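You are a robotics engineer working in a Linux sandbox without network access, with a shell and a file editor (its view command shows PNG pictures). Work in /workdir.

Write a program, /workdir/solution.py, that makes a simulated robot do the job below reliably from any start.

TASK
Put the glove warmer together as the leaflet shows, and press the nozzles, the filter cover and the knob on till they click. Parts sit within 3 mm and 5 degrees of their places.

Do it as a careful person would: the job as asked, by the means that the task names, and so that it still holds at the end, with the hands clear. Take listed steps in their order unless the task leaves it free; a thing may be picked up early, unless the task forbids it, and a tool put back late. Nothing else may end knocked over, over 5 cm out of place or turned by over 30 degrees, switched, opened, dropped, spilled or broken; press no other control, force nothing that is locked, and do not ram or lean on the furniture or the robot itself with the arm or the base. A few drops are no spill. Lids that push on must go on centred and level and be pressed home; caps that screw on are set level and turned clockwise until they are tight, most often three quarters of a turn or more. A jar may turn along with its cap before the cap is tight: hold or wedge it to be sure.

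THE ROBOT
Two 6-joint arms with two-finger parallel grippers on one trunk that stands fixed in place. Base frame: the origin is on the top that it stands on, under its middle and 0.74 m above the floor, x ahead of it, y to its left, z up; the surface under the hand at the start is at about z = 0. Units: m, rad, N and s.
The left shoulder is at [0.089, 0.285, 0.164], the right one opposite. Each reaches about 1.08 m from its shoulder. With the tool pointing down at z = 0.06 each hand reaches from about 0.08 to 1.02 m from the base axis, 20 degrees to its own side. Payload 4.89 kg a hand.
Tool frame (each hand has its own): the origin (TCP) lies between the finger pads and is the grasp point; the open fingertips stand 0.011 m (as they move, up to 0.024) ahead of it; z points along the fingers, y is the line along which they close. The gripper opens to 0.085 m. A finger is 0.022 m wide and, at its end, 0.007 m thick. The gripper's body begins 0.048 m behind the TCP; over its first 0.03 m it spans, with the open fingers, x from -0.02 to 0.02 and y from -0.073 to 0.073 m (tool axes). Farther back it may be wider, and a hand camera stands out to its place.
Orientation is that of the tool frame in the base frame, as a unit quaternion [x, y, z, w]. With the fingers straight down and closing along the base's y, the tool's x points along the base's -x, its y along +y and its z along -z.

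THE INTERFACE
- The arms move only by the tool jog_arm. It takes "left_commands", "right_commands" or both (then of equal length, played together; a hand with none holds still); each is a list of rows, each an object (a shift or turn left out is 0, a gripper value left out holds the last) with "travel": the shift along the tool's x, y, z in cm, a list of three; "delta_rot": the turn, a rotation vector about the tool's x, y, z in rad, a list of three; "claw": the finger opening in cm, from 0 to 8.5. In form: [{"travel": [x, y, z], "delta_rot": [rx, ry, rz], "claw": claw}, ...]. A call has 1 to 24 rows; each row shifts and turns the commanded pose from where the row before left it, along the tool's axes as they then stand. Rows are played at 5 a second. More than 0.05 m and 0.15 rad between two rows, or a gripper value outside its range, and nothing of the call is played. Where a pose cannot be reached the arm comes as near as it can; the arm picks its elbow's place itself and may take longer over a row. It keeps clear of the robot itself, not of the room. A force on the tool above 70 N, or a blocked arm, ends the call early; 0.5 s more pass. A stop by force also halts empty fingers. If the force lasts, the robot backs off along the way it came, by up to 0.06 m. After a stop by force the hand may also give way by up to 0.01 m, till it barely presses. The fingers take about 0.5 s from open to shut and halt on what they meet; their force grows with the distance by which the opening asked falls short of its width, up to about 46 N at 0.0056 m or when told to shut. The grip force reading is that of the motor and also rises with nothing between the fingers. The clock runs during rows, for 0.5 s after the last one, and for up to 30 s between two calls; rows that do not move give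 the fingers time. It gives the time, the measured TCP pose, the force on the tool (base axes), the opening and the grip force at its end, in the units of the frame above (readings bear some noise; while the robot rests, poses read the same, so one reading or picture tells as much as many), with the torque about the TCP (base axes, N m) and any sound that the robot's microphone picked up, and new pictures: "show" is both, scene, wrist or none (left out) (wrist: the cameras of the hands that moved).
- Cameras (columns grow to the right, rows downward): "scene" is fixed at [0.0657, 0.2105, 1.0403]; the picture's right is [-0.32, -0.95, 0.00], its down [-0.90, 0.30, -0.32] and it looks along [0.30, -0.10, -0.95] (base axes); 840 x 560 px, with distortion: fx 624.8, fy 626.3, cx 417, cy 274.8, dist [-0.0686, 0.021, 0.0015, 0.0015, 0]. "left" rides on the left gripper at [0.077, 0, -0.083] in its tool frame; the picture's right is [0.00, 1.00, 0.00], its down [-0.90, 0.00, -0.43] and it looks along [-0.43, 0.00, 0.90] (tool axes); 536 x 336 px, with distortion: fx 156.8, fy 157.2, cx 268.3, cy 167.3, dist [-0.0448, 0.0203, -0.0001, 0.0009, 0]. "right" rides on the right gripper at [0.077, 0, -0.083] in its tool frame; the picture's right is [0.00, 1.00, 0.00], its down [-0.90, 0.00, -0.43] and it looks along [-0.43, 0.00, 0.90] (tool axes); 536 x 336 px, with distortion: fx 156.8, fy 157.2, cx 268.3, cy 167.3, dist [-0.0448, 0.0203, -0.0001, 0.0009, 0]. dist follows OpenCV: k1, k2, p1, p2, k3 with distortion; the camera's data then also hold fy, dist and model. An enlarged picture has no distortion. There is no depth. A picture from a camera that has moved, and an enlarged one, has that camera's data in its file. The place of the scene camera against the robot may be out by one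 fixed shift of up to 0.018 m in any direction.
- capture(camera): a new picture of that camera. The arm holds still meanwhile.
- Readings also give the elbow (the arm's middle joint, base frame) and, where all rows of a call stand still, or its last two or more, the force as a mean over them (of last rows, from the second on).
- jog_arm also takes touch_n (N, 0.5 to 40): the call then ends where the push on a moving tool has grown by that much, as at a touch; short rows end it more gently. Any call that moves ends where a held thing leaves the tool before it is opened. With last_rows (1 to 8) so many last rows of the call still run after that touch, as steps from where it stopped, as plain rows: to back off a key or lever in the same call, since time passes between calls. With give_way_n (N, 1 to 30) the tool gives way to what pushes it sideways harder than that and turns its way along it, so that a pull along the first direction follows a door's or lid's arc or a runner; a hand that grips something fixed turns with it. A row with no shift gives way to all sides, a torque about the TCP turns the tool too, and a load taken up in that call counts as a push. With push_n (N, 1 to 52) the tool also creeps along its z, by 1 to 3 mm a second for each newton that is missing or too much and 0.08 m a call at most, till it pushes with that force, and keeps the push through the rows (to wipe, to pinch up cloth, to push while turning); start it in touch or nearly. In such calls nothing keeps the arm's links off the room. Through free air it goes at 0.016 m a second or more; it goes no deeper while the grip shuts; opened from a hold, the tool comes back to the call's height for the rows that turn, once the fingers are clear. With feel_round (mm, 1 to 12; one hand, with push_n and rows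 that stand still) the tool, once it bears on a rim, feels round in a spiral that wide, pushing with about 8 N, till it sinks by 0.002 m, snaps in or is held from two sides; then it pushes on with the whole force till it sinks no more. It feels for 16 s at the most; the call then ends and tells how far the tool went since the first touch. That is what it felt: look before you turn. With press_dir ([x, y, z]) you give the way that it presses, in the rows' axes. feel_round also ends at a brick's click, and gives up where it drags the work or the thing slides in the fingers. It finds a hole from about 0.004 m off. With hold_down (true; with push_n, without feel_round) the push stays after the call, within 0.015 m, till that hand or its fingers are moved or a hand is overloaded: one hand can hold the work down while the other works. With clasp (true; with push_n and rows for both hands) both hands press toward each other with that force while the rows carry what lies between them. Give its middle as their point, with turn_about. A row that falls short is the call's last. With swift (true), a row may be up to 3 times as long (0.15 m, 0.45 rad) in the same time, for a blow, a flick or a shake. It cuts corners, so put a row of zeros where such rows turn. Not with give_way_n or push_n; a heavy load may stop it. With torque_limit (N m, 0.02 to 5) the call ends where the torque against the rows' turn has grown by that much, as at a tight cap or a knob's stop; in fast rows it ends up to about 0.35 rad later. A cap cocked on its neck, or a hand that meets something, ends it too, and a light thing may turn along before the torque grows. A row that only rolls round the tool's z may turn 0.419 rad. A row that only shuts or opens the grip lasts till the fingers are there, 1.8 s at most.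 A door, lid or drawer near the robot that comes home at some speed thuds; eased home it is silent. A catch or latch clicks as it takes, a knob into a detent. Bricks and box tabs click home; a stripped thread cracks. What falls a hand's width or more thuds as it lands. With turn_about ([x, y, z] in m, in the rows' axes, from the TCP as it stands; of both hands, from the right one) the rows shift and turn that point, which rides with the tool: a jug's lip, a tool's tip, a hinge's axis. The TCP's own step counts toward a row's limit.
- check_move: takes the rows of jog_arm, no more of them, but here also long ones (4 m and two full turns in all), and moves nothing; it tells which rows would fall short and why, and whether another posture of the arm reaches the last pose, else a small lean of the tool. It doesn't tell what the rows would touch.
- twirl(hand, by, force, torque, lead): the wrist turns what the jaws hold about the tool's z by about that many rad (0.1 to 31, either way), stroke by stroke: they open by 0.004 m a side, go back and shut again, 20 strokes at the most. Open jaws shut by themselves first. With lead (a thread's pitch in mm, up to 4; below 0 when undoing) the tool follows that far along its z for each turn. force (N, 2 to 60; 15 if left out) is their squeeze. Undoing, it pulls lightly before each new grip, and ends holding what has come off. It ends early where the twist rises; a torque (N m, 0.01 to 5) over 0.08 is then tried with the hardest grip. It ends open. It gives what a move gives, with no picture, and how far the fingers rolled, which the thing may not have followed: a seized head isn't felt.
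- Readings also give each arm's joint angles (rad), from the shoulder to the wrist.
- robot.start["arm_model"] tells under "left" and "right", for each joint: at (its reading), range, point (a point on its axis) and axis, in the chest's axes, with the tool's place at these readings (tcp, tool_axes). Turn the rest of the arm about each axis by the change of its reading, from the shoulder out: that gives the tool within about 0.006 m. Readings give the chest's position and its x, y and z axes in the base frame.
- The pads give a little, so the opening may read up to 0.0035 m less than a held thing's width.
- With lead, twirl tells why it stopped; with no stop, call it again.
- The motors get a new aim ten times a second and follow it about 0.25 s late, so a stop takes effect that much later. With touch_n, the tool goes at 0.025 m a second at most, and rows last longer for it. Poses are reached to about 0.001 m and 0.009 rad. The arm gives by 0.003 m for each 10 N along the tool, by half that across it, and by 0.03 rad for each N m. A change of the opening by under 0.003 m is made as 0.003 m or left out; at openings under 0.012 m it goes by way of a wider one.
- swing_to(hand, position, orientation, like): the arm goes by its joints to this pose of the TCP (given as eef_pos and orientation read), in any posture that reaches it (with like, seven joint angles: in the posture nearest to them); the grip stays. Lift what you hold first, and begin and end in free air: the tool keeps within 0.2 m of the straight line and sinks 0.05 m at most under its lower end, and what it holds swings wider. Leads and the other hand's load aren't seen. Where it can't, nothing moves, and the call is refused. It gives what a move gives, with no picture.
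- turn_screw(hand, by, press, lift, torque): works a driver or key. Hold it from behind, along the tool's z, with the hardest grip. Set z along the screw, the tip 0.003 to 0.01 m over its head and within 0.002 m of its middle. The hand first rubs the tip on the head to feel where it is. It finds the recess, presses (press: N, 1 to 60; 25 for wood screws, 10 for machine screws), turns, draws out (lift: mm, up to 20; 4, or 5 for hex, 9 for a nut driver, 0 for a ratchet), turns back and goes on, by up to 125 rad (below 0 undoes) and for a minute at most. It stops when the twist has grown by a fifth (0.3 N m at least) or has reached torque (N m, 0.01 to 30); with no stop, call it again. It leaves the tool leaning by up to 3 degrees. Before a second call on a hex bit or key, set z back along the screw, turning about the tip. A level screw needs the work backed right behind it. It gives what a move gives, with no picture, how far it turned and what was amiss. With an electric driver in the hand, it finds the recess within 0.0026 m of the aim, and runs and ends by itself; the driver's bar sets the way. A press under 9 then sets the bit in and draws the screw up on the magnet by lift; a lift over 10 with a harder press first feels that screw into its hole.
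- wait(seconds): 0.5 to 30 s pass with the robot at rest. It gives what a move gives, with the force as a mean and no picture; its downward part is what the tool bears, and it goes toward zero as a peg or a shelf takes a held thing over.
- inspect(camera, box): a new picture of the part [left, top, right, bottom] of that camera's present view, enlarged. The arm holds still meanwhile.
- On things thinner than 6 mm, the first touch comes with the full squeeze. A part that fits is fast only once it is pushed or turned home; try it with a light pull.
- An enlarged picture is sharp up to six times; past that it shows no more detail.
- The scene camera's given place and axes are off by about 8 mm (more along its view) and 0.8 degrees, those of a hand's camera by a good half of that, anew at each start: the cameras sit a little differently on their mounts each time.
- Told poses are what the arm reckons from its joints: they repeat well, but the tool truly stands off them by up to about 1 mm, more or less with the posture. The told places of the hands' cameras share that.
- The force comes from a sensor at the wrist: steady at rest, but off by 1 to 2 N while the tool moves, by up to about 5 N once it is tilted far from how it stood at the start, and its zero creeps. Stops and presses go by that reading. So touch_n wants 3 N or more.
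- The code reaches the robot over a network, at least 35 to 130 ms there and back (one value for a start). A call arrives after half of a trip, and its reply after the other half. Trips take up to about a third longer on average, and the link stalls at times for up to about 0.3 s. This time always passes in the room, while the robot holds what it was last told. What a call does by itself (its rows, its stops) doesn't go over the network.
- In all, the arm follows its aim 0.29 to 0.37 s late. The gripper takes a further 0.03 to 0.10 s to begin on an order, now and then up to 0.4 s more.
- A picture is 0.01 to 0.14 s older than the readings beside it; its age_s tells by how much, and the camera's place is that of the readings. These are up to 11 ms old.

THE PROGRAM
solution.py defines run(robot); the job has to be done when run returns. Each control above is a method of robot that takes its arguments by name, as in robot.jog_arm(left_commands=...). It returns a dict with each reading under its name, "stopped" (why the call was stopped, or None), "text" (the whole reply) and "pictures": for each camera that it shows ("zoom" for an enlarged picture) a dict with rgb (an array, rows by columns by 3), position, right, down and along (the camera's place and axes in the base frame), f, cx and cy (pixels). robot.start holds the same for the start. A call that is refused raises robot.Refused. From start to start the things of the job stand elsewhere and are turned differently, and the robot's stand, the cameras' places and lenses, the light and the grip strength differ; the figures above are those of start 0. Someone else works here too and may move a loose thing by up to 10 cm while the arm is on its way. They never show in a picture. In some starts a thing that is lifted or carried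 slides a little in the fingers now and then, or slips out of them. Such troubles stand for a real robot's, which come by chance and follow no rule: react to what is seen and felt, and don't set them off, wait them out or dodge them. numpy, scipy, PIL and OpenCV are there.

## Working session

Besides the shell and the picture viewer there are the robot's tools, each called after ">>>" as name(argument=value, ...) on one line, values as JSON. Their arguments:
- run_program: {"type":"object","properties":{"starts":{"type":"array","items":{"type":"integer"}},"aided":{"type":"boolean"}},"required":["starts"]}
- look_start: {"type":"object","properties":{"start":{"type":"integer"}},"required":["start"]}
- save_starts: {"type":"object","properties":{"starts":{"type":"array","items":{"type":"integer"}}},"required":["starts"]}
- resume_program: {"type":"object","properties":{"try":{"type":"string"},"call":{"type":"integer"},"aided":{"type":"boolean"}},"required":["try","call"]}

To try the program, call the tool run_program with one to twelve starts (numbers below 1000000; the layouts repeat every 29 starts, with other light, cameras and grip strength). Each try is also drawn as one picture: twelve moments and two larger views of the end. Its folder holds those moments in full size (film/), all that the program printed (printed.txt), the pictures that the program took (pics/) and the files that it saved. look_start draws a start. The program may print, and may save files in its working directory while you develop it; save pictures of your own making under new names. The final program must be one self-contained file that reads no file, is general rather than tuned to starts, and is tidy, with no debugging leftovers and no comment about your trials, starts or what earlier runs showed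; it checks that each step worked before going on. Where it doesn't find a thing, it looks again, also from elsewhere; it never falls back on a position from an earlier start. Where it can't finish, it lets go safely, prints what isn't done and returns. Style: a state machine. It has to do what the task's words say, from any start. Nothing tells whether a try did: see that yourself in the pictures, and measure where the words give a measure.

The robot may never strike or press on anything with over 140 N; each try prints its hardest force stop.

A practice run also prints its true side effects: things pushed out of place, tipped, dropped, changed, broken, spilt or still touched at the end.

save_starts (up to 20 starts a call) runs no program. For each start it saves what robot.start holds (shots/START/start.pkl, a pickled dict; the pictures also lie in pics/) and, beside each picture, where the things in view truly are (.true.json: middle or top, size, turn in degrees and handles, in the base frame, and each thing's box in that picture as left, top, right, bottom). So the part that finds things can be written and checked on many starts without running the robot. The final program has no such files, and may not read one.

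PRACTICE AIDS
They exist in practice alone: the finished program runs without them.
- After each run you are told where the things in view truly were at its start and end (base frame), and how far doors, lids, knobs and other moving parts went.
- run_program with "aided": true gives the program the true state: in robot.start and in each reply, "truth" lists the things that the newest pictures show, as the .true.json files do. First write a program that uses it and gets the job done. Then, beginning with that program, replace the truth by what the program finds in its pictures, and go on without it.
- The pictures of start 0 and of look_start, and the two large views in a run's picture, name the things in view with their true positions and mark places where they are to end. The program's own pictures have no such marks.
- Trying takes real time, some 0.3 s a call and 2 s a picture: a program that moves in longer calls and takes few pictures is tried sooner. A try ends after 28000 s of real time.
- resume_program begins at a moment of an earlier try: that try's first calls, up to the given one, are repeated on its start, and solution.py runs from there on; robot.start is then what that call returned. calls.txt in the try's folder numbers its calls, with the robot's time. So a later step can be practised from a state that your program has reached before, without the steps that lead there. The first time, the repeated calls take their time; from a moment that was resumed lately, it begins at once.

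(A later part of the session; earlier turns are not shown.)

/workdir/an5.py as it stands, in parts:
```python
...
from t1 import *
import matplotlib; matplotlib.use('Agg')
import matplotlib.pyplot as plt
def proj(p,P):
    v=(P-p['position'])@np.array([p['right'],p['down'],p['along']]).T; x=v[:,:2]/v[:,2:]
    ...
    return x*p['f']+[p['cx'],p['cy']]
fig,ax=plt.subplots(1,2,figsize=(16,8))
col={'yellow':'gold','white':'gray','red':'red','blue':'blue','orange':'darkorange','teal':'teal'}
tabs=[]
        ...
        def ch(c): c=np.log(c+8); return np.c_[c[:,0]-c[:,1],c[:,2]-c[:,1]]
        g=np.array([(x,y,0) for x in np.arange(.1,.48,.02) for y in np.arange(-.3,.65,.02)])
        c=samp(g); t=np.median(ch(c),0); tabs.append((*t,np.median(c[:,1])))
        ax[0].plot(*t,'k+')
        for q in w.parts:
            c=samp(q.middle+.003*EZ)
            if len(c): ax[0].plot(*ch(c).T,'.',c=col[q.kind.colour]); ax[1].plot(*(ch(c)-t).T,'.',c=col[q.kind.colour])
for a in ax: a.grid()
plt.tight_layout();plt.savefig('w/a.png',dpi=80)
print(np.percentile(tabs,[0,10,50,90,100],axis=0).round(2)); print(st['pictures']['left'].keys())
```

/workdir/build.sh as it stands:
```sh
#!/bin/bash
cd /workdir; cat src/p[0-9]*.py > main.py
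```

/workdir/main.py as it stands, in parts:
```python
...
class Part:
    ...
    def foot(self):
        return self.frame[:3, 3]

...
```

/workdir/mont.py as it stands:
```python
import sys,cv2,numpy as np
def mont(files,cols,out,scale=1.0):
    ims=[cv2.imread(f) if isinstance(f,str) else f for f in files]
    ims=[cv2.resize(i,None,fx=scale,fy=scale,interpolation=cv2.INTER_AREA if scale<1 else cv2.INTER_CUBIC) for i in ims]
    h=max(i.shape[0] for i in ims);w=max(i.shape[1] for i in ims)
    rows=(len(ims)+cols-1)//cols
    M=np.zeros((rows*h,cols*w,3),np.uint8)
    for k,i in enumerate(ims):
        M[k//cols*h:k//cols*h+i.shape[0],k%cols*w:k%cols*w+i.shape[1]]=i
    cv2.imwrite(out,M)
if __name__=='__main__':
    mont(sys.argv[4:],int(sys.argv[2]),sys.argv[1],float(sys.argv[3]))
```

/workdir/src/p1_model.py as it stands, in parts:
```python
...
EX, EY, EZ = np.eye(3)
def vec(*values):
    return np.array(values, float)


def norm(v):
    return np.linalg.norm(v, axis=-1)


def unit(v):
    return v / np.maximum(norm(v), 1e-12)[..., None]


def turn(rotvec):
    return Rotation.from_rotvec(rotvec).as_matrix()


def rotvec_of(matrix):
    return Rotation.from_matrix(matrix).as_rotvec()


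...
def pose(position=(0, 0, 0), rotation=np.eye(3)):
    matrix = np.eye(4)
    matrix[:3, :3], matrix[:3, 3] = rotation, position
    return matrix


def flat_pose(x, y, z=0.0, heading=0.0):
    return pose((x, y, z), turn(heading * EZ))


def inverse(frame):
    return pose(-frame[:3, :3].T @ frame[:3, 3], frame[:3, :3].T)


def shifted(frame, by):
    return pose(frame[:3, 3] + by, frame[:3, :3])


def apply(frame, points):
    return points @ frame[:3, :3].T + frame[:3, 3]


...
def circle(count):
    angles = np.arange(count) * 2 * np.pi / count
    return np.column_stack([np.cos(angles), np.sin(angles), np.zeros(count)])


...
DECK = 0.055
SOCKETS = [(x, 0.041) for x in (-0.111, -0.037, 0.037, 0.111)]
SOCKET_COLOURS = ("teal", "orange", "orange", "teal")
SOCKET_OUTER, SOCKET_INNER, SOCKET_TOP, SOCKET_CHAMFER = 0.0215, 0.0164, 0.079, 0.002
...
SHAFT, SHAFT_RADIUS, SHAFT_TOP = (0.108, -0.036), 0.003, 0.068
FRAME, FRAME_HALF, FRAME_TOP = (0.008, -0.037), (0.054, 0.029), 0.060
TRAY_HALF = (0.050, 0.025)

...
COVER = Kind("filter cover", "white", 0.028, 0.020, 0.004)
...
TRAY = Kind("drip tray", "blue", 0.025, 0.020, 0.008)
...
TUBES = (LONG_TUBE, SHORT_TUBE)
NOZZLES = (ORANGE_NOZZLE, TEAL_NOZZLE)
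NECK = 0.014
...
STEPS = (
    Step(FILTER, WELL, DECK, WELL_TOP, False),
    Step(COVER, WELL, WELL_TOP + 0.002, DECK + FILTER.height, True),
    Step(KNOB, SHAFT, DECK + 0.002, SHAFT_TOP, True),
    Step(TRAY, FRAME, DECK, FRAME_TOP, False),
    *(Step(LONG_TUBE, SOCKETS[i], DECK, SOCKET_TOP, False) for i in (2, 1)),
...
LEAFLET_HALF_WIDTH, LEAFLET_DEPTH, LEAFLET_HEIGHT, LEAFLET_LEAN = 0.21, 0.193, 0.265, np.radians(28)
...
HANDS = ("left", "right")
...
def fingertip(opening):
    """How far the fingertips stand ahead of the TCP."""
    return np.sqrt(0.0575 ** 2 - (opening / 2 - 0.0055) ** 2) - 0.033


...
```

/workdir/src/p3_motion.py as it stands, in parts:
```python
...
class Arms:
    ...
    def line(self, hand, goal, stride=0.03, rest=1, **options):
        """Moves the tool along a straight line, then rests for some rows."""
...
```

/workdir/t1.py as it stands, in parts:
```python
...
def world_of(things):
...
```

View /workdir/w/a.png

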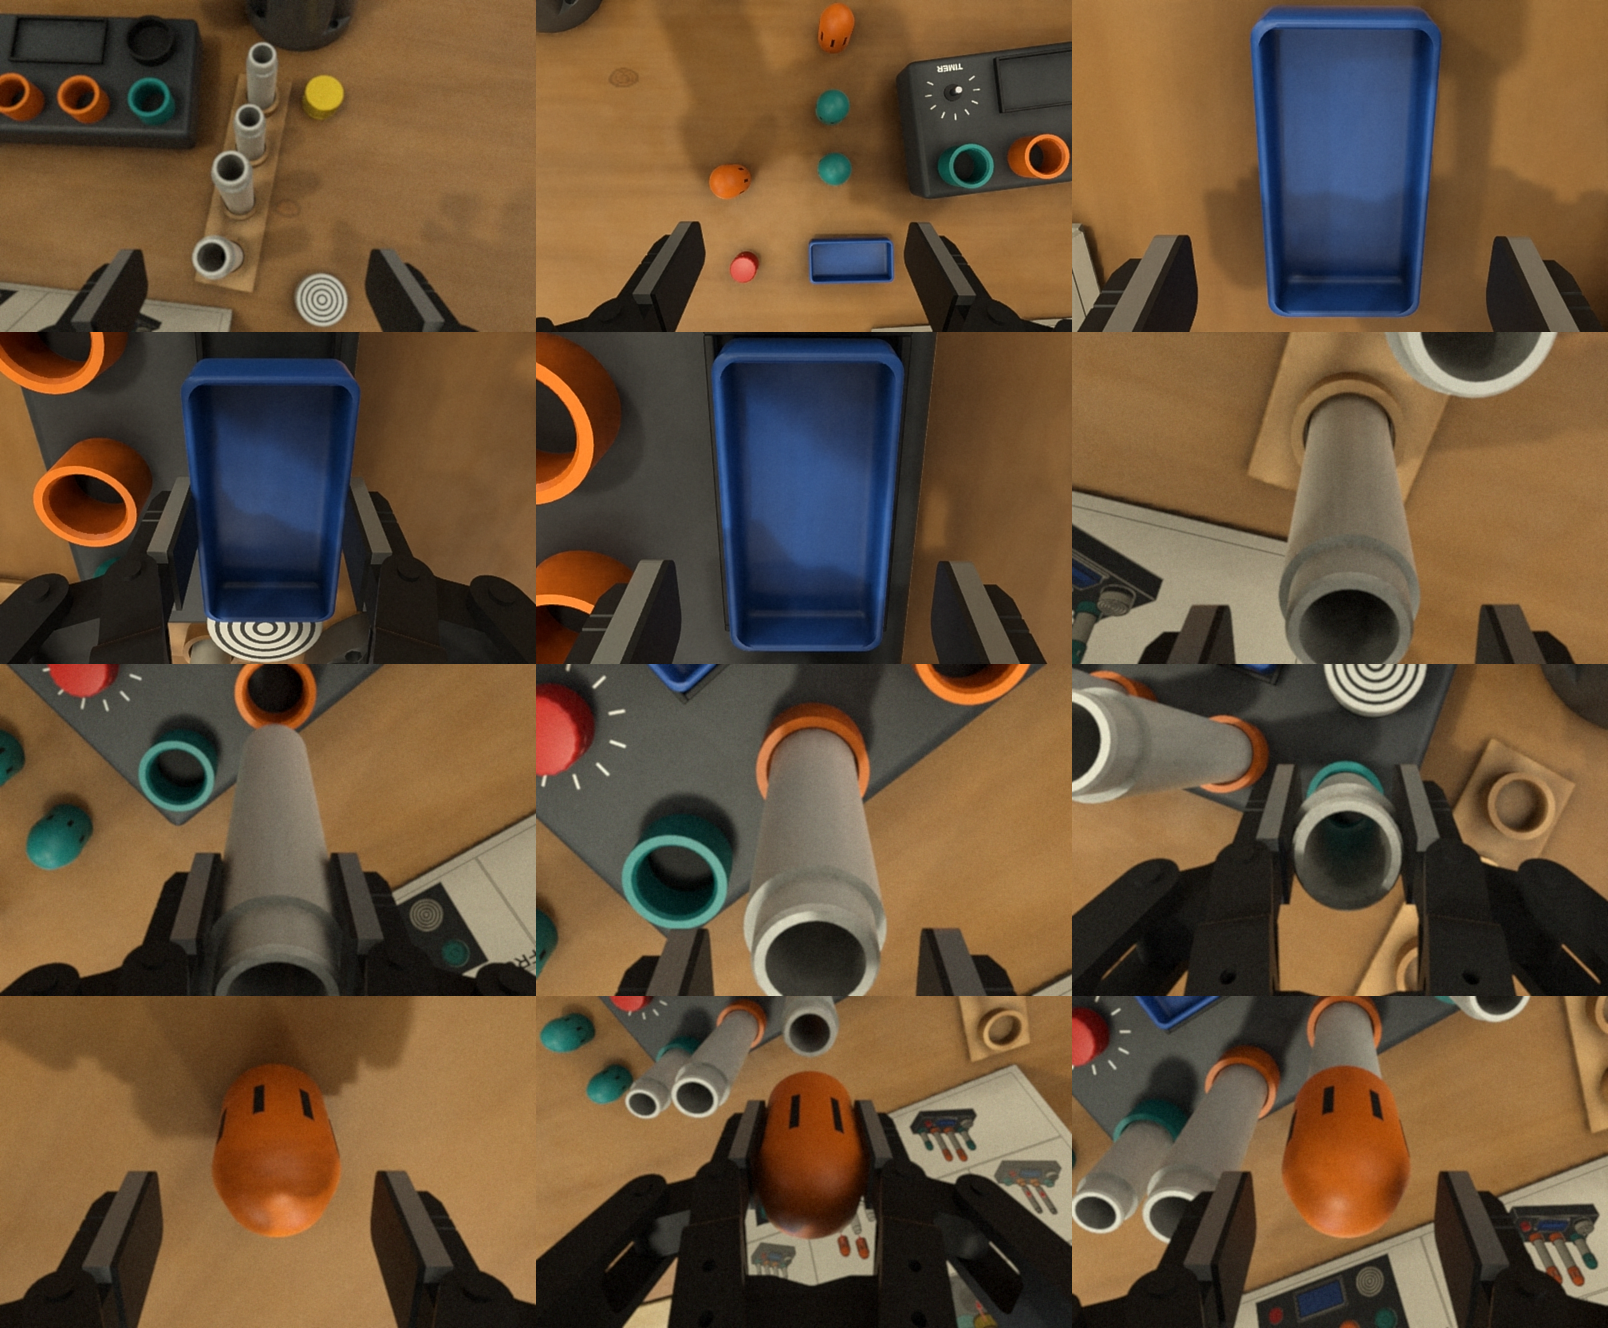

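```bash
cd /workdir; python3 - <<'E'
s=open('an5.py').read()
s=s.replace("import matplotlib; matplotlib.use('Agg')\nimport matplotlib.pyplot as plt\n","")
s=s.replace("fig,ax=plt.subplots(1,2,figsize=(16,8))","""P=np.full((600,1200,3),255,'u1')
def plot(k,uv,c):
    for u,v in np.atleast_2d(uv): cv2.circle(P,(int(600*k+300+u*140),int(220-v*140)),2,c,-1)
for k in (0,1):
    for t in np.arange(-2,2.1,.5):
        cv2.line(P,(int(600*k+300+t*140),0),(int(600*k+300+t*140),600),(200,)*3 if t else (0,0,0)); cv2.line(P,(600*k,int(220-t*140)),(600*k+600,int(220-t*140)),(200,)*3 if t else (0,0,0))""")
s=s.replace("col={'yellow':'gold','white':'gray','red':'red','blue':'blue','orange':'darkorange','teal':'teal'}","col={'yellow':(0,200,220),'white':(128,128,128),'red':(0,0,255),'blue':(255,0,0),'orange':(0,128,255),'teal':(128,128,0)}")
s=s.replace("ax[0].plot(*t,'k+')","plot(0,t,(0,0,0))").replace("ax[0].plot(*ch(c).T,'.',c=col[q.kind.colour]); ax[1].plot(*(ch(c)-t).T,'.',c=col[q.kind.colour])","plot(0,ch(c),col[q.kind.colour]); plot(1,ch(c)-t,col[q.kind.colour])")
s=s.replace("for a in ax: a.grid()\nplt.tight_layout();plt.savefig('w/a.png',dpi=80)","cv2.imwrite('w/a.png',P)")
open('an5.py','w').write(s)
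E
python3 an5.py
```

```text
numpy/_core/fromnumeric.py:3860: RuntimeWarning: Mean of empty slice.
  return _methods._mean(a, axis=axis, dtype=dtype,
numpy/_core/_methods.py:136: RuntimeWarning: invalid value encountered in divide
  ret = um.true_divide(
numpy/_core/_methods.py:144: RuntimeWarning: invalid value encountered in divide
  ret = ret.dtype.type(ret / rcount)
Traceback (most recent call last):
  File "/workdir/an5.py", line 26, in <module>
    plot(0,t,(0,0,0))
    ~~~~^^^^^^^^^^^^^
  File "/workdir/an5.py", line 10, in plot
    for u,v in np.atleast_2d(uv): cv2.circle(P,(int(600*k+300+u*140),int(220-v*140)),2,c,-1)
                                                ~~~^^^^^^^^^^^^^^^^^
ValueError: cannot convert float NaN to integer
```

```bash
cd /workdir; sed -i 's/        c=samp(g); t=/        c=samp(g)\n        if len(c)<60: continue\n        t=/' an5.py; python3 an5.py
```

```text
[[  0.22  -0.64  86.24]
 [  0.28  -0.6   92.87]
 [  0.32  -0.53 113.75]
 [  0.35  -0.47 133.57]
 [  0.41  -0.45 141.64]]
dict_keys(['position', 'right', 'down', 'along', 'f', 'cx', 'cy', 'fy', 'dist', 'model', 'age_s', 'rgb'])
```

View /workdir/w/a.png

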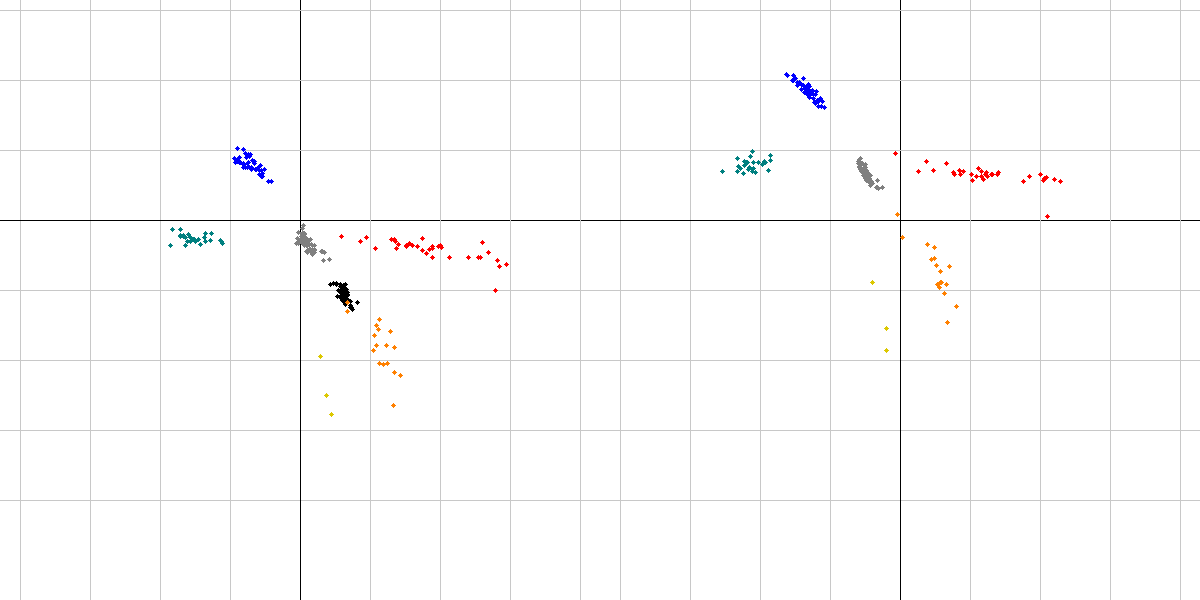

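```bash
cd /workdir; cat > src/p4_vision.py <<'E'


# ---------------------------------------------------------------------------------------------
# What things look like
# ---------------------------------------------------------------------------------------------
# Colours as (log red/green, log blue/green), in light that gives the table the first tone of wood.
PALETTE = {
    "wood": [(0.32, -0.53), (0.27, -0.44), (0.42, -0.70)],
    "grey": [(0.03, -0.12)],
    "yellow": [(0.14, -0.95), (0.22, -1.5)],
    "orange": [(0.62, -0.75), (0.75, -1.25), (1.0, -1.0)],
    "red": [(0.55, -0.2), (1.2, -0.3)],
    "teal": [(-0.5, -0.12), (-1.0, -0.12)],
    "blue": [(-0.25, 0.25), (-0.5, 0.55)],
}
# pieces: convex point sets with their colours. marks: points on edges in faces that look along +z,
# each with the direction that leads from the bright side to the dark one.
Shape = namedtuple("Shape", "pieces marks")
NO_MARKS = np.zeros((0, 2, 3))


def lathe(profile, spot=(0, 0)):
    return np.vstack([circle(48) * radius + (*spot, z) for radius, z in profile])


def box_corners(xs, ys, zs):
    return vec(*((x, y, z) for x in xs for y in ys for z in zs))


def ring_marks(radius, z, outward, spot=(0, 0), count=32):
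    return np.stack([circle(count) * radius + (*spot, z), circle(count) * outward], 1)


def base_shape():
    sockets = [(lathe([(SOCKET_OUTER, DECK), (SOCKET_OUTER, SOCKET_TOP)], spot), colour)
               for spot, colour in zip(SOCKETS, SOCKET_COLOURS)]
    ticks = []
    for angle in np.radians(np.arange(-30, 211, 30)):
        tick = flat_pose(*SHAFT, DECK, angle)
        ticks += [(apply(tick, vec(radius, side * 0.0006, 0)), side * tick[:3, 1])
                  for radius in (0.024, 0.027) for side in (-1, 1)]
        ticks += [(apply(tick, vec(0.0254 + side * 0.0033, 0, 0)), side * tick[:3, 0]) for side in (-1, 1)]
    return Shape(sockets, np.array(ticks))


def part_shape(kind):
    radius, height, marks = kind.radius, kind.height, NO_MARKS
    if kind is TRAY:
        corners = box_corners(*((TRAY_CORNER - half, half - TRAY_CORNER) for half in TRAY_HALF), (0,))
        pieces = [np.vstack([lathe([(TRAY_CORNER, 0), (TRAY_CORNER, height)], corner[:2]) for corner in corners])]
    elif kind in TUBES:
        pieces = [lathe([(radius, 0), (radius, height - NECK)]), lathe([(NECK_RADIUS, height - NECK), (NECK_RADIUS, height)])]
        marks = ring_marks(BORE, height, -1)
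    elif kind in NOZZLES:
        dome = [(radius * np.cos(a), height - DOME * (1 - np.sin(a))) for a in np.linspace(0, np.pi / 2, 10)]
        pieces = [lathe([(radius, 0)] + dome)]
    else:
        pieces = [lathe([(radius, 0), (radius, height)])]
    if kind is COVER:
        marks = np.vstack([ring_marks(ring + side * COVER_RING_WIDTH / 2, height, -side, count=16)
                           for ring in COVER_RINGS for side in (-1, 1)])
    return Shape([(piece, kind.colour) for piece in pieces], marks)


def leaflet_shape():
    top = LEAFLET_HEIGHT * vec(0, np.tan(LEAFLET_LEAN), 1)
    corners = [side * LEAFLET_HALF_WIDTH * EX + share * top for side in (-1, 1) for share in (0, 1)]
    return Shape([(np.array(corners), "white")], NO_MARKS)


def hand_pieces(opening):
    """Convex point sets, in the tool frame, that cover the hand as its camera sees it."""
    half, tip = opening / 2, fingertip(opening)
    pieces = [box_corners((-0.02, 0.02), (-0.073, 0.073), (-0.06, -0.048))]
    for side in (-1, 1):
        pieces.append(box_corners((-0.011, 0.011), (side * half, side * (half + 0.008)), (tip - 0.038, tip)))
        pieces.append(np.vstack([
            box_corners((-0.011, 0.011), (side * (half + 0.004), side * (half + 0.014)), (tip - 0.012,)),
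            box_corners((-0.02, 0.02), (side * (half - 0.002), side * (half + 0.034)), (tip - 0.038,)),
            box_corners((-0.02, 0.02), (side * 0.005, side * 0.075), (-0.055,))]))
    return pieces


BASE_SHAPE, LEAFLET_SHAPE = base_shape(), leaflet_shape()
SHAPES = {step.kind: part_shape(step.kind) for step in STEPS}


# ---------------------------------------------------------------------------------------------
# Pictures
# ---------------------------------------------------------------------------------------------
@dataclass
class Camera:
    correction: np.ndarray = field(default_factory=pose)  # from its told frame to its true one
    table: np.ndarray = None  # the table's colour in its pictures


class View:
    """An undistorted picture of a hand camera."""

    def __init__(self, camera, picture, tool, opening):
        self.camera, self.tool, self.opening = camera, tool, opening
        self.rgb = cv2.GaussianBlur(picture["rgb"].astype(np.float32), (0, 0), 0.8)
        axes = Rotation.from_matrix(np.column_stack([picture[name] for name in ("right", "down", "along")]))
        self.told = pose(picture["position"], axes.as_matrix())
        self.focal, self.centre = picture["f"], vec(picture["cx"], picture["cy"])
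        self.masks = {}

    @property
    def frame(self):
        return self.told @ self.camera.correction

    @property
    def eye(self):
        return self.frame[:3, 3]

    def project(self, points):
        """The pixels and depths of points."""
        local = apply(inverse(self.frame), points)
        depth = np.maximum(local[..., 2], 0.005)
        return local[..., :2] / depth[..., None] * self.focal + self.centre, depth

    def sample(self, image, pixels, outside=0.0):
        places = np.clip(pixels, -1e4, 1e4).astype(np.float32).reshape(len(pixels), -1, 2)
        values = cv2.remap(image, places, None, cv2.INTER_LINEAR, borderValue=(outside,) * 3)
        return values.reshape(pixels.shape[:-1] + image.shape[2:])

    def mask(self, colour):
        """How surely each pixel has this colour, from 0 to 1."""
        if not self.masks:
            tone = np.log(self.rgb + 8) - np.log(self.camera.table + 8).astype(np.float32)
            chroma = tone[..., ::2] - tone[..., 1:2] + np.float32(PALETTE["wood"][0])
            away = {name: np.min([norm(chroma - np.float32(tone)) for tone in tones], 0) for name, tones in PALETTE.items()}
            second = np.sort(list(away.values()), 0)[:2]
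            for name, distance in away.items():
                self.masks[name] = np.clip(0.5 + (second.sum(0) - 2 * np.minimum(distance, second[1])
                                                  - np.maximum(distance - second[1], 0)) / 0.16, 0, 1)
            bright = np.clip(0.5 + (tone[..., 1] + 0.45) / 0.3, 0, 1)
            self.masks["white"], self.masks["dark"] = self.masks["grey"] * bright, self.masks["grey"] * (1 - bright)
        return self.masks[colour]

    def open_area(self, screens=()):
        """1 where neither the hand nor any of the convex point sets `screens` covers the picture."""
        area = np.ones(self.rgb.shape[:2], np.float32)
        for points in [apply(self.tool, piece) for piece in hand_pieces(self.opening)] + list(screens):
            pixels, depth = self.project(points)
            if depth.max() > 0.02:
                cv2.fillConvexPoly(area, cv2.convexHull(np.clip(pixels, -2e4, 2e4).astype(np.int32)), 0)
        return cv2.erode(area, np.ones((7, 7), np.uint8), borderValue=0)


# ---------------------------------------------------------------------------------------------
# Fitting a shape to the edges in pictures
# ---------------------------------------------------------------------------------------------
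# support: the share of the edges in sight that were found; sight: the share that was in sight.
Fit = namedtuple("Fit", "frame support sight")


def outline(view, points, count=72):
    """Points on the outline of a convex point set, the outward normals there, and its polygon."""
    pixels, depth = view.project(points)
    corners = cv2.convexHull(pixels.astype(np.float32), returnPoints=False)[:, 0]
    following = np.roll(corners, -1)
    sides = pixels[following] - pixels[corners]
    run = np.r_[0, np.cumsum(norm(sides) * (depth[corners] + depth[following]))]
    place = np.interp((np.arange(count) + 0.5) / count * run[-1], run, np.arange(len(run)))
    side, share = place.astype(int), place[:, None] % 1
    normals = unit(sides[side]) @ vec((0, -1), (1, 0))
    return points[corners[side]] * (1 - share) + points[following[side]] * share, normals, pixels[corners]


def expected_edges(view, shape, frame, with_marks):
    """Yields the points, picture normals and inner colour (None for marks) of the shape's edges."""
    outlines = [outline(view, apply(frame, piece)) for piece, _ in shape.pieces]
    for (points, normals, polygon), (_, colour) in zip(outlines, shape.pieces):
        beyond, bare = view.project(points)[0] + 2 * normals, np.ones(len(points), bool)
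        for other in (other.astype(np.float32) for _, _, other in outlines if other is not polygon):
            bare &= [cv2.pointPolygonTest(other, pixel, False) < 0 for pixel in beyond.tolist()]
        yield points[bare], normals[bare], colour
    if with_marks and len(shape.marks):
        points, across = apply(frame, shape.marks[:, 0]), shape.marks[:, 1] @ frame[:3, :3].T
        along = view.project(points + 1e-4 * np.cross(across, frame[:3, 2]))[0] - view.project(points)[0]
        facing = unit(view.eye - points) @ frame[:3, 2] > 0.3
        yield points[facing], (unit(along) @ vec((0, -1), (1, 0)))[facing], None


def edge_offsets(view, points, normals, colour, reach):
    """How far out along its normal the edge near each point lies (m; nan where there is none)."""
    pixels, depth = view.project(points)
    scale = depth / view.focal
    span = np.clip(reach / scale, 2.0, 60)
    steps = np.arange(-2 * int(span.max()) - 10, 2 * int(span.max()) + 11) / 2
    lines = pixels[:, None] + steps[:, None] * normals[:, None]
    sideways = normals[:, None, ::-1] * (1, -1)
    profile = sum(view.sample(view.rgb, lines + offset * sideways, np.nan) for offset in (-1, 0, 1)) / 3
    slope = gaussian_filter1d(profile, 1.5, 1, order=1)
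    if colour is None:
        strength = -slope.mean(2) / (gaussian_filter1d(profile.mean(2), 3, 1) + 20) * 40
        weight = np.ones_like(strength)
    else:
        inside = view.sample(view.mask(colour), lines)
        strength, weight = norm(slope), np.roll(inside, 6, 1) - np.roll(inside, -6, 1)
    peak = (strength >= np.roll(strength, 1, 1)) & (strength > np.roll(strength, -1, 1))
    usable = peak & (np.abs(steps) <= span[:, None]) & (weight > 0.4) & (strength > 1)
    merit = np.where(usable, np.sqrt(np.abs(strength)) * weight * (1 - 0.5 * (steps / span[:, None]) ** 2), 0)
    best, rows = np.clip(merit.argmax(1), 1, None), np.arange(len(points))
    before, at, after = (strength[rows, best + offset] for offset in (-1, 0, 1))
    fraction = 0.5 * (before - after) / np.minimum(before - 2 * at + after, -1e-6)
    return np.where(usable.any(1), (steps[best] + fraction / 2) * scale, np.nan)


def measure(view, area, shape, frame, reach):
    """Edge points in sight, the ways that move them along their normals, their offsets, and their share."""
    found, total = [(np.zeros((0, 3)), np.zeros((0, 3)), np.zeros(0))], 0
    for points, normals, colour in expected_edges(view, shape, frame, reach < 0.0025):
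        total += len(points)
        seen = view.sample(area, view.project(points)[0]) > 0.99 if len(points) else []
        if np.any(seen):
            points, normals = points[seen], normals[seen]
            slant = ((view.project(points)[0] - view.centre) / view.focal * normals).sum(1)
            ways = np.column_stack([normals, -slant]) @ view.frame[:3, :3].T
            found.append((points, ways, edge_offsets(view, points, normals, colour, reach)))
    points, ways, offsets = map(np.concatenate, zip(*found))
    return points, ways, offsets, len(points) / max(total, 1)


def leverage(points, ways, pivot):
    """The change of each edge offset for a shift along, and a turn about, each axis of `pivot`."""
    return np.column_stack([ways @ pivot[:3, :3], np.cross(points - pivot[:3, 3], ways) @ pivot[:3, :3]])


def fit(views, shape, frame, pivot, slack, reach, areas=None, camera_slack=(0,) * 6):
    """Moves `frame` until the shape's edges meet those in the views, which must lie within `reach`.

    `slack` tells how freely it may shift along and turn about the axes of `pivot`. With `camera_slack`
    the mounting of the views' camera is corrected too.
    """
    areas = areas or [view.open_area() for view in views]
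    slack, change = np.r_[slack, camera_slack], np.zeros(12)
    start, camera = inverse(pivot) @ frame, views[0].camera
    mounting = camera.correction
    reaches = [r for r in reach * 0.62 ** np.arange(12) if r > 0.0012] + [0.0012] * 2
    for reach in reaches:
        measures = [measure(view, area, shape, frame, reach) for view, area in zip(views, areas)]
        levers = np.vstack([np.hstack([leverage(points, ways, pivot), -leverage(points, ways, view.frame)])
                            for view, (points, ways, _, _) in zip(views, measures)]) * slack
        offsets = np.concatenate([offsets for _, _, offsets, _ in measures])
        levers, found = levers[np.isfinite(offsets)], offsets[np.isfinite(offsets)]
        if len(found) < 8:
            return Fit(frame, 0.0, max(sight for *_, sight in measures))
        step, trust = np.zeros(12), 20 * len(views) / len(offsets) / 0.0002 ** 2
        for tolerance in reach * vec(1, 0.5, 0.3, 0.25):
            weighted = levers.T * trust / (1 + ((found - levers @ step) / tolerance) ** 2) ** 2
            step = np.linalg.solve(weighted @ levers + np.eye(12), weighted @ found - change)
        change += step
        moved = change * slack
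        frame = pivot @ pose(moved[:3], turn(moved[3:6])) @ start
        camera.correction = mounting @ pose(moved[6:9], turn(moved[9:]))
    blur = np.mean([norm(view.eye - frame[:3, 3]) / view.focal for view in views])
    agreeing = np.abs(found - levers @ step) < 0.0005 + 0.6 * blur
    return Fit(frame, agreeing.sum() / len(offsets), max(sight for *_, sight in measures))
E
python3 - <<'E'
p='/workdir/src/p1_model.py'; s=open(p).read()
s=s.replace("TRAY_HALF = (0.050, 0.025)","TRAY_HALF, TRAY_CORNER = (0.050, 0.025), 0.005\nNECK_RADIUS, BORE = 0.0128, 0.0098\nDOME = 0.025\nCOVER_RINGS, COVER_RING_WIDTH = (0.0048, 0.0093, 0.0138, 0.0183, 0.0228), 0.0018")
open(p,'w').write(s)
E
./build.sh; cat > vd.py <<'E'
import glob
from t1 import *
from mont import mont
COL=dict(wood=(60,110,160),white=(255,255,255),dark=(70,70,70),yellow=(0,255,255),orange=(0,110,255),red=(0,0,255),teal=(160,160,0),blue=(255,0,0))
def load(run):
    S=pickle.load(open(f'/workdir/runs/{run}/shots.pkl','rb')); cams={h:Camera() for h in HANDS}
    for s in S:
        v=s['view']=View(cams[s['hand']],s['pic'],s['tool'],s['gap']); v.hand=s['hand']
        if s['tag']=='survey2':
            g=np.array([(x,y,0) for x in np.arange(.1,.48,.02) for y in np.arange(-.3,.65,.02)]); px=v.project(g)[0]
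            v.camera.table=np.median(v.sample(v.rgb,px)[v.sample(v.open_area(),px)>.9],0)
    return S,cams
def classes(v):
    im=sum(v.mask(k)[...,None]*np.array(c) for k,c in COL.items())
    return np.clip(im,0,255).astype('u1')
def draw(v,shape=None,frame=None,area=None,reach=.0012,im=None):
    im=np.ascontiguousarray((255*(v.rgb[...,::-1]/255)**.8).astype('u1')) if im is None else im
    area=v.open_area() if area is None else area
    cv2.drawContours(im,cv2.findContours(area.astype('u1'),cv2.RETR_LIST,cv2.CHAIN_APPROX_NONE)[0],-1,(255,255,0),1)
    if shape:
        P,W,o,_=measure(v,area,shape,frame,reach)
        for p,e in zip(v.project(P)[0],o): cv2.circle(im,tuple((p*16).round().astype(int)),20,(0,0,255) if np.isnan(e) else (0,255,0) if abs(e)<.0005 else (255,0,255),-1,cv2.LINE_AA,4)
    return im
E
cat > an6.py <<'E'
from vd import *
S,c=load('013_start2'); print(c)
ims=[]
for i in (1,3,17,27,47,12): ims+=[draw(S[i]['view']),classes(S[i]['view'])]
mont(ims,4,'w/a.png',.75)
E
python3 an6.py
```

```text
{'left': Camera(correction=array([[1., 0., 0., 0.],
       [0., 1., 0., 0.],
       [0., 0., 1., 0.],
       [0., 0., 0., 1.]]), table=array([119.921364,  87.11626 ,  50.442142], dtype=float32)), 'right': Camera(correction=array([[1., 0., 0., 0.],
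       [0., 1., 0., 0.],
       [0., 0., 1., 0.],
       [0., 0., 0., 1.]]), table=array([127.97789 ,  88.82775 ,  52.714233], dtype=float32))}
```

View /workdir/w/a.png

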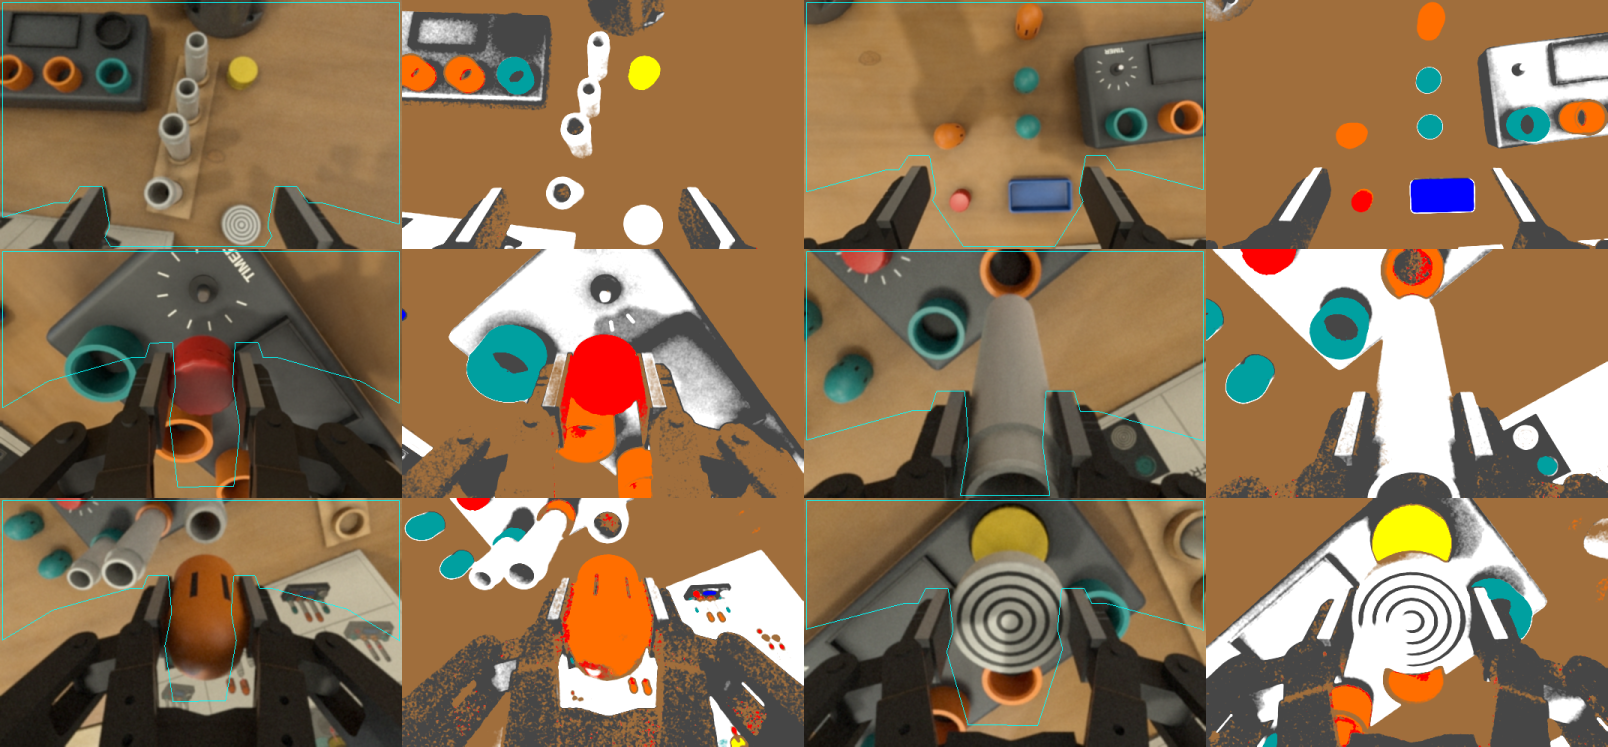

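```bash
cd /workdir; python3 - <<'E'
p='/workdir/src/p4_vision.py'; s=open(p).read()
s=s.replace('''            bright = np.clip(0.5 + (tone[..., 1] + 0.45) / 0.3, 0, 1)
            self.masks["white"], self.masks["dark"] = self.masks["grey"] * bright, self.masks["grey"] * (1 - bright)
''','''            self.masks["white"] = self.masks["grey"] * np.minimum(np.exp(tone[..., 1]) / 1.3, 1)
''')
s=s.replace('''        strength, weight = norm(slope), np.roll(inside, 6, 1) - np.roll(inside, -6, 1)
''','''        inner, outer = np.roll(inside, 6, 1), np.roll(inside, -6, 1)
        strength, weight = norm(slope), (inner - outer) / (inner + 0.3)
''').replace("(weight > 0.4)","(weight > 0.15)")
a=s.index("    for side in (-1, 1):\n        pieces.append(box_corners((-0.011"); b=s.index("    return pieces\n")
s=s[:a]+'''    for side in (-1, 1):
        sections = [box_corners((-wide, wide), (side * inner, side * outer), (z,)) for wide, inner, outer, z in (
            (0.011, half, half + 0.008, tip), (0.011, half, half + 0.014, tip - 0.037),
            (0.015, half, half + 0.028, tip - 0.04), (0.02, 0.006, 0.062 + 0.15 * opening, -0.055))]
        pieces += [np.vstack(pair) for pair in zip(sections, sections[1:])]
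'''+s[b:]
open(p,'w').write(s)
E
./build.sh; cat >> vd.py <<'E'
def pieces_of(part): return [apply(part.frame,p) for p,_ in SHAPES[part.kind].pieces]
def calibrate(S,cams,verbose=False):
    for h in HANDS:
        ss=[s for s in S if s['hand']==h and s['tag'] in('survey2','heldwide','held','after') and (s.get('step') or 0)<8 and world_of(s['truth']).base is not None]
        b=world_of(ss[0]['truth']).base
        V=[s['view'] for s in ss]; A=[s['view'].open_area([p for q in world_of(s['truth']).parts for p in pieces_of(q)]) for s in ss]
        f=fit(V,BASE_SHAPE,b,b,(.0004,.0004,0,0,0,.005),.008,A,(.005,)*3+(.01,)*3)
        if verbose: print(h,len(V),round(f.support,2),((inverse(b)@f.frame)[:3,3]*1000).round(1),(cams[h].correction[:3,3]*1000).round(1),np.degrees(rotvec_of(cams[h].correction[:3,:3])).round(2))
    return f.frame
E
cat > an6.py <<'E'
from vd import *
for r in ('011_start4','013_start1','013_start3','013_start5','013_start6','013_start2'):
    S,c=load(r); t=time.time(); b=calibrate(S,c,True); print(time.time()-t)
ims=[]
for i in (1,3,17,27,47,12): ims+=[draw(S[i]['view'],BASE_SHAPE,b)]
mont(ims,3,'w/a.png',1)
E
python3 an6.py
```

```text
left 22 0.74 [ 0.9 -0.   0. ] [-2.8  0.6 -4.9] [-0.02  0.48 -0.  ]
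right 4 0.77 [-0.1  0.   0. ] [-3.3 -1.3  2. ] [-0.18  0.17 -0.04]
2.115025043487549
left 22 0.81 [0.4 0.6 0. ] [2.9 1.3 1.1] [0.15 0.57 0.01]
right 4 0.98 [ 0.3 -0.6  0. ] [-1.5  3.3 -3.2] [0.52 0.31 0.21]
1.9572813510894775
left 22 0.82 [-1.  0.  0.] [-1.5 -1.5  8.6] [ 0.11  0.44 -0.18]
right 4 0.89 [-0.4  0.1  0. ] [ 1.5 -1.2 -3.6] [-0.28  0.02  0.3 ]
1.9115381240844727
left 19 0.78 [-0.5  1.   0. ] [-2.1  1.6 -3. ] [ 0.39  0.16 -0.21]
right 7 0.93 [-0.   0.8  0. ] [-0.6 -3.9 -5. ] [-0.06 -0.18 -0.19]
1.9528534412384033
left 19 0.77 [-1.1  0.8  0. ] [ 2.7 -0.1  0.1] [-0.09  0.39  0.38]
right 7 0.95 [0.3 1.2 0. ] [-2.   1.6  3.5] [-0.08 -0.17 -0.25]
1.9801445007324219
left 19 0.8 [0.2 0.3 0. ] [-0.9  3.5 -3.6] [ 0.38 -0.4   0.27]
right 7 0.95 [0.3 0.  0. ] [ 0.3 -2.2 -2.3] [-0.26  0.07 -0.32]
1.7962446212768555
```

View /workdir/w/a.png

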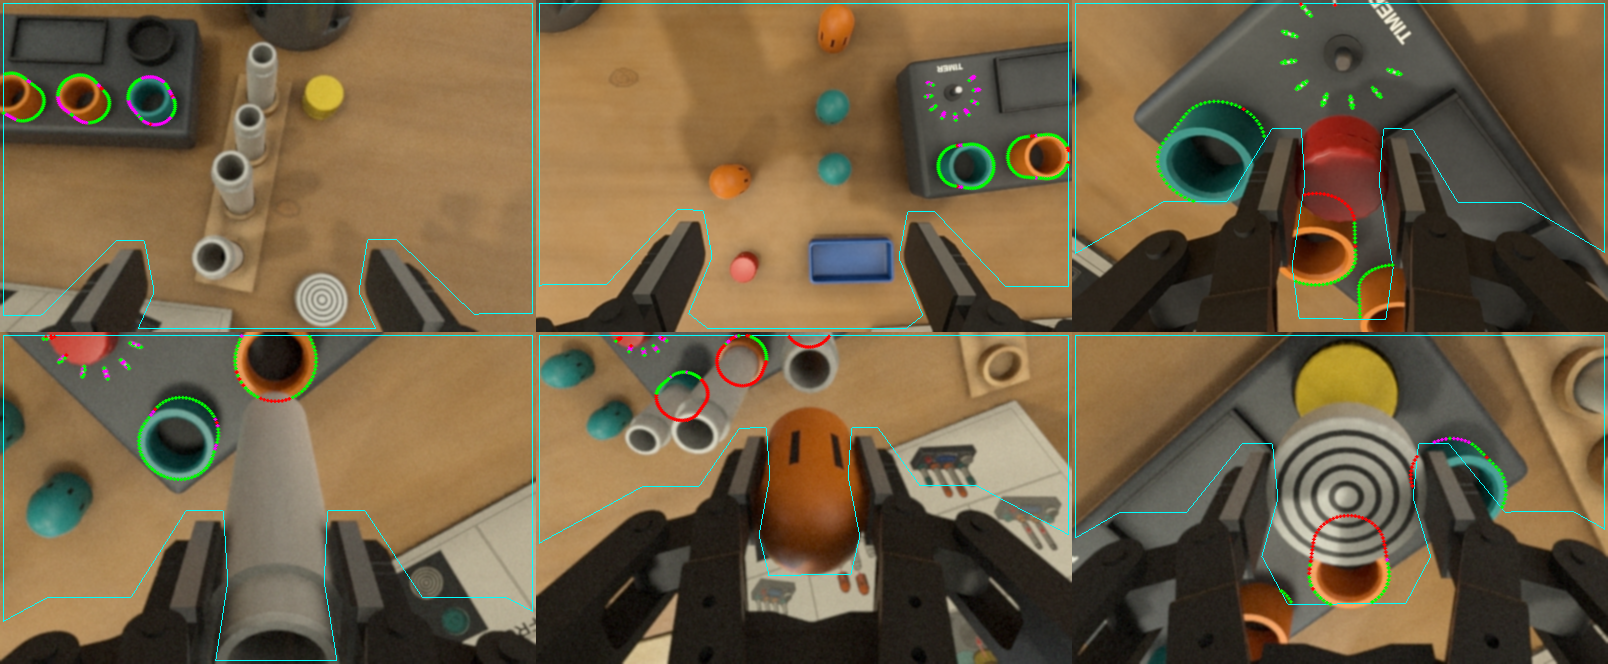

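```bash
cd /workdir; cat > an7.py <<'E'
from vd import *
import sys,collections
R=collections.defaultdict(list);E=collections.defaultdict(list);ims=[]
for r in ('011_start4','013_start1','013_start3','013_start5','013_start6','013_start2'):
    S,c=load(r); calibrate(S,c)
    for s in S:
        if s['tag'] not in('pre','after'): continue
        k=STEPS[s['step']].kind; v=s['view']; w=world_of(s['truth'])
        ps=[p for p in w.parts if p.kind is k]
        if not ps: continue
        p=min(ps,key=lambda p:norm(p.foot[:2]-s['tool'][:2,3]))
        if s['tag']=='after' and (k in TUBES or k is FILTER or k is TRAY): continue
        area=v.open_area([x for q in w.parts if q is not p and norm(q.middle-v.eye)<norm(p.middle-v.eye) for x in pieces_of(q)])
        f=fit([v],SHAPES[k],shifted(p.frame,vec(.002,-.002,0)),pose(p.middle),(.01,.01,0,0,0,.1*(k is TRAY)),.006,[area])
        E[k.name+s['tag']].append((*((f.frame-p.frame)[:2,3]*1000),f.support))
        P,W,o,_=measure(v,area,SHAPES[k],f.frame,.0024); L=apply(inverse(f.frame),P)
        for l,e,wv in zip(L,o,W):
            if np.isfinite(e): R[k.name].append((round(np.hypot(*l[:2])*1000) if k is not TRAY else 0,round(l[2]*200)*5 if k not in TUBES else round((l[2]-k.height)*100)*10 if l[2]>k.height-.03 or l[2]<.004 else -50,e*1000))
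        if r=='013_start3' and s['tag']=='pre' and s['step'] in(0,1,2,3,4,7,8,10,11): ims.append(draw(v,SHAPES[k],f.frame,area))
for k,e in E.items(): e=np.array(e); print(k,len(e),'rms',np.sqrt((e[:,:2]**2).mean()).round(2),'max',abs(e[:,:2]).max().round(1),'sup',e[:,2].min().round(2),e[:,2].mean().round(2))
for k,r in R.items():
    r=np.array(r); print(k,[(int(a),int(b),float(np.median(r[(r[:,0]==a)&(r[:,1]==b),2]).round(2))) for a,b in np.unique(r[:,:2],axis=0) if ((r[:,0]==a)&(r[:,1]==b)).sum()>12])
mont(ims,3,'w/a.png',1)
E
python3 an7.py
```

```text
air filterpre 6 rms 0.96 max 1.9 sup 0.94 0.98
filter coverpre 6 rms 0.9 max 1.6 sup 0.52 0.53
filter coverafter 6 rms 0.87 max 1.6 sup 0.49 0.55
timer knobpre 6 rms 0.97 max 2.2 sup 0.5 0.56
timer knobafter 6 rms 0.69 max 1.4 sup 0.6 0.67
drip traypre 6 rms 0.76 max 1.7 sup 0.76 0.92
long tubepre 12 rms 3.1 max 5.5 sup 0.37 0.46
short tubepre 12 rms 1.17 max 2.4 sup 0.54 0.61
orange nozzlepre 12 rms 0.84 max 1.7 sup 0.79 0.83
orange nozzleafter 12 rms 0.82 max 1.8 sup 0.71 0.84
teal nozzlepre 12 rms 0.98 max 2.4 sup 0.46 0.67
teal nozzleafter 12 rms 0.94 max 2.2 sup 0.67 0.8
air filter [(23, 0, -0.23), (23, 30, -0.17)]
filter cover [(4, 20, 0.09), (6, 20, -0.24), (8, 20, 1.54), (10, 20, -1.69), (15, 20, 2.34), (17, 20, -1.4), (19, 20, 1.25), (22, 20, 0.07), (24, 20, -0.22), (28, 0, 0.01), (28, 10, -0.09), (28, 15, -0.14), (28, 20, -0.46)]
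timer knob [(16, 0, -0.05), (16, 5, -0.07), (16, 10, -0.15), (16, 15, -0.16), (16, 20, -0.58)]
drip tray [(0, 0, 0.0), (0, 20, -0.18)]
long tube [(10, 0, 0.51), (13, 0, 1.14), (15, -50, 0.02), (15, -30, 0.06), (15, -20, 0.04), (15, -10, 0.6)]
short tube [(10, 0, -0.39), (13, 0, 0.08), (15, -100, -0.19), (15, -50, 1.02), (15, -20, 0.77), (15, -10, 0.9)]
orange nozzle [(12, 55, 1.1), (15, 50, 0.91), (16, 45, 0.09), (16, 50, 0.22), (17, 45, 0.06), (18, 40, 0.53), (18, 45, 0.29), (19, 0, 0.03), (19, 5, -0.06), (19, 10, -0.18), (19, 15, -0.11), (19, 20, -0.03), (19, 25, -0.01), (19, 30, 0.01), (19, 35, 0.2), (19, 40, 0.45)]
teal nozzle [(12, 40, 0.71), (15, 40, 0.59), (16, 35, -0.01), (17, 35, -0.1), (18, 30, 0.12), (19, 0, 0.04), (19, 5, -0.2), (19, 10, -0.13), (19, 15, -0.05), (19, 20, 0.01), (19, 25, 0.33), (19, 30, 0.34)]
```

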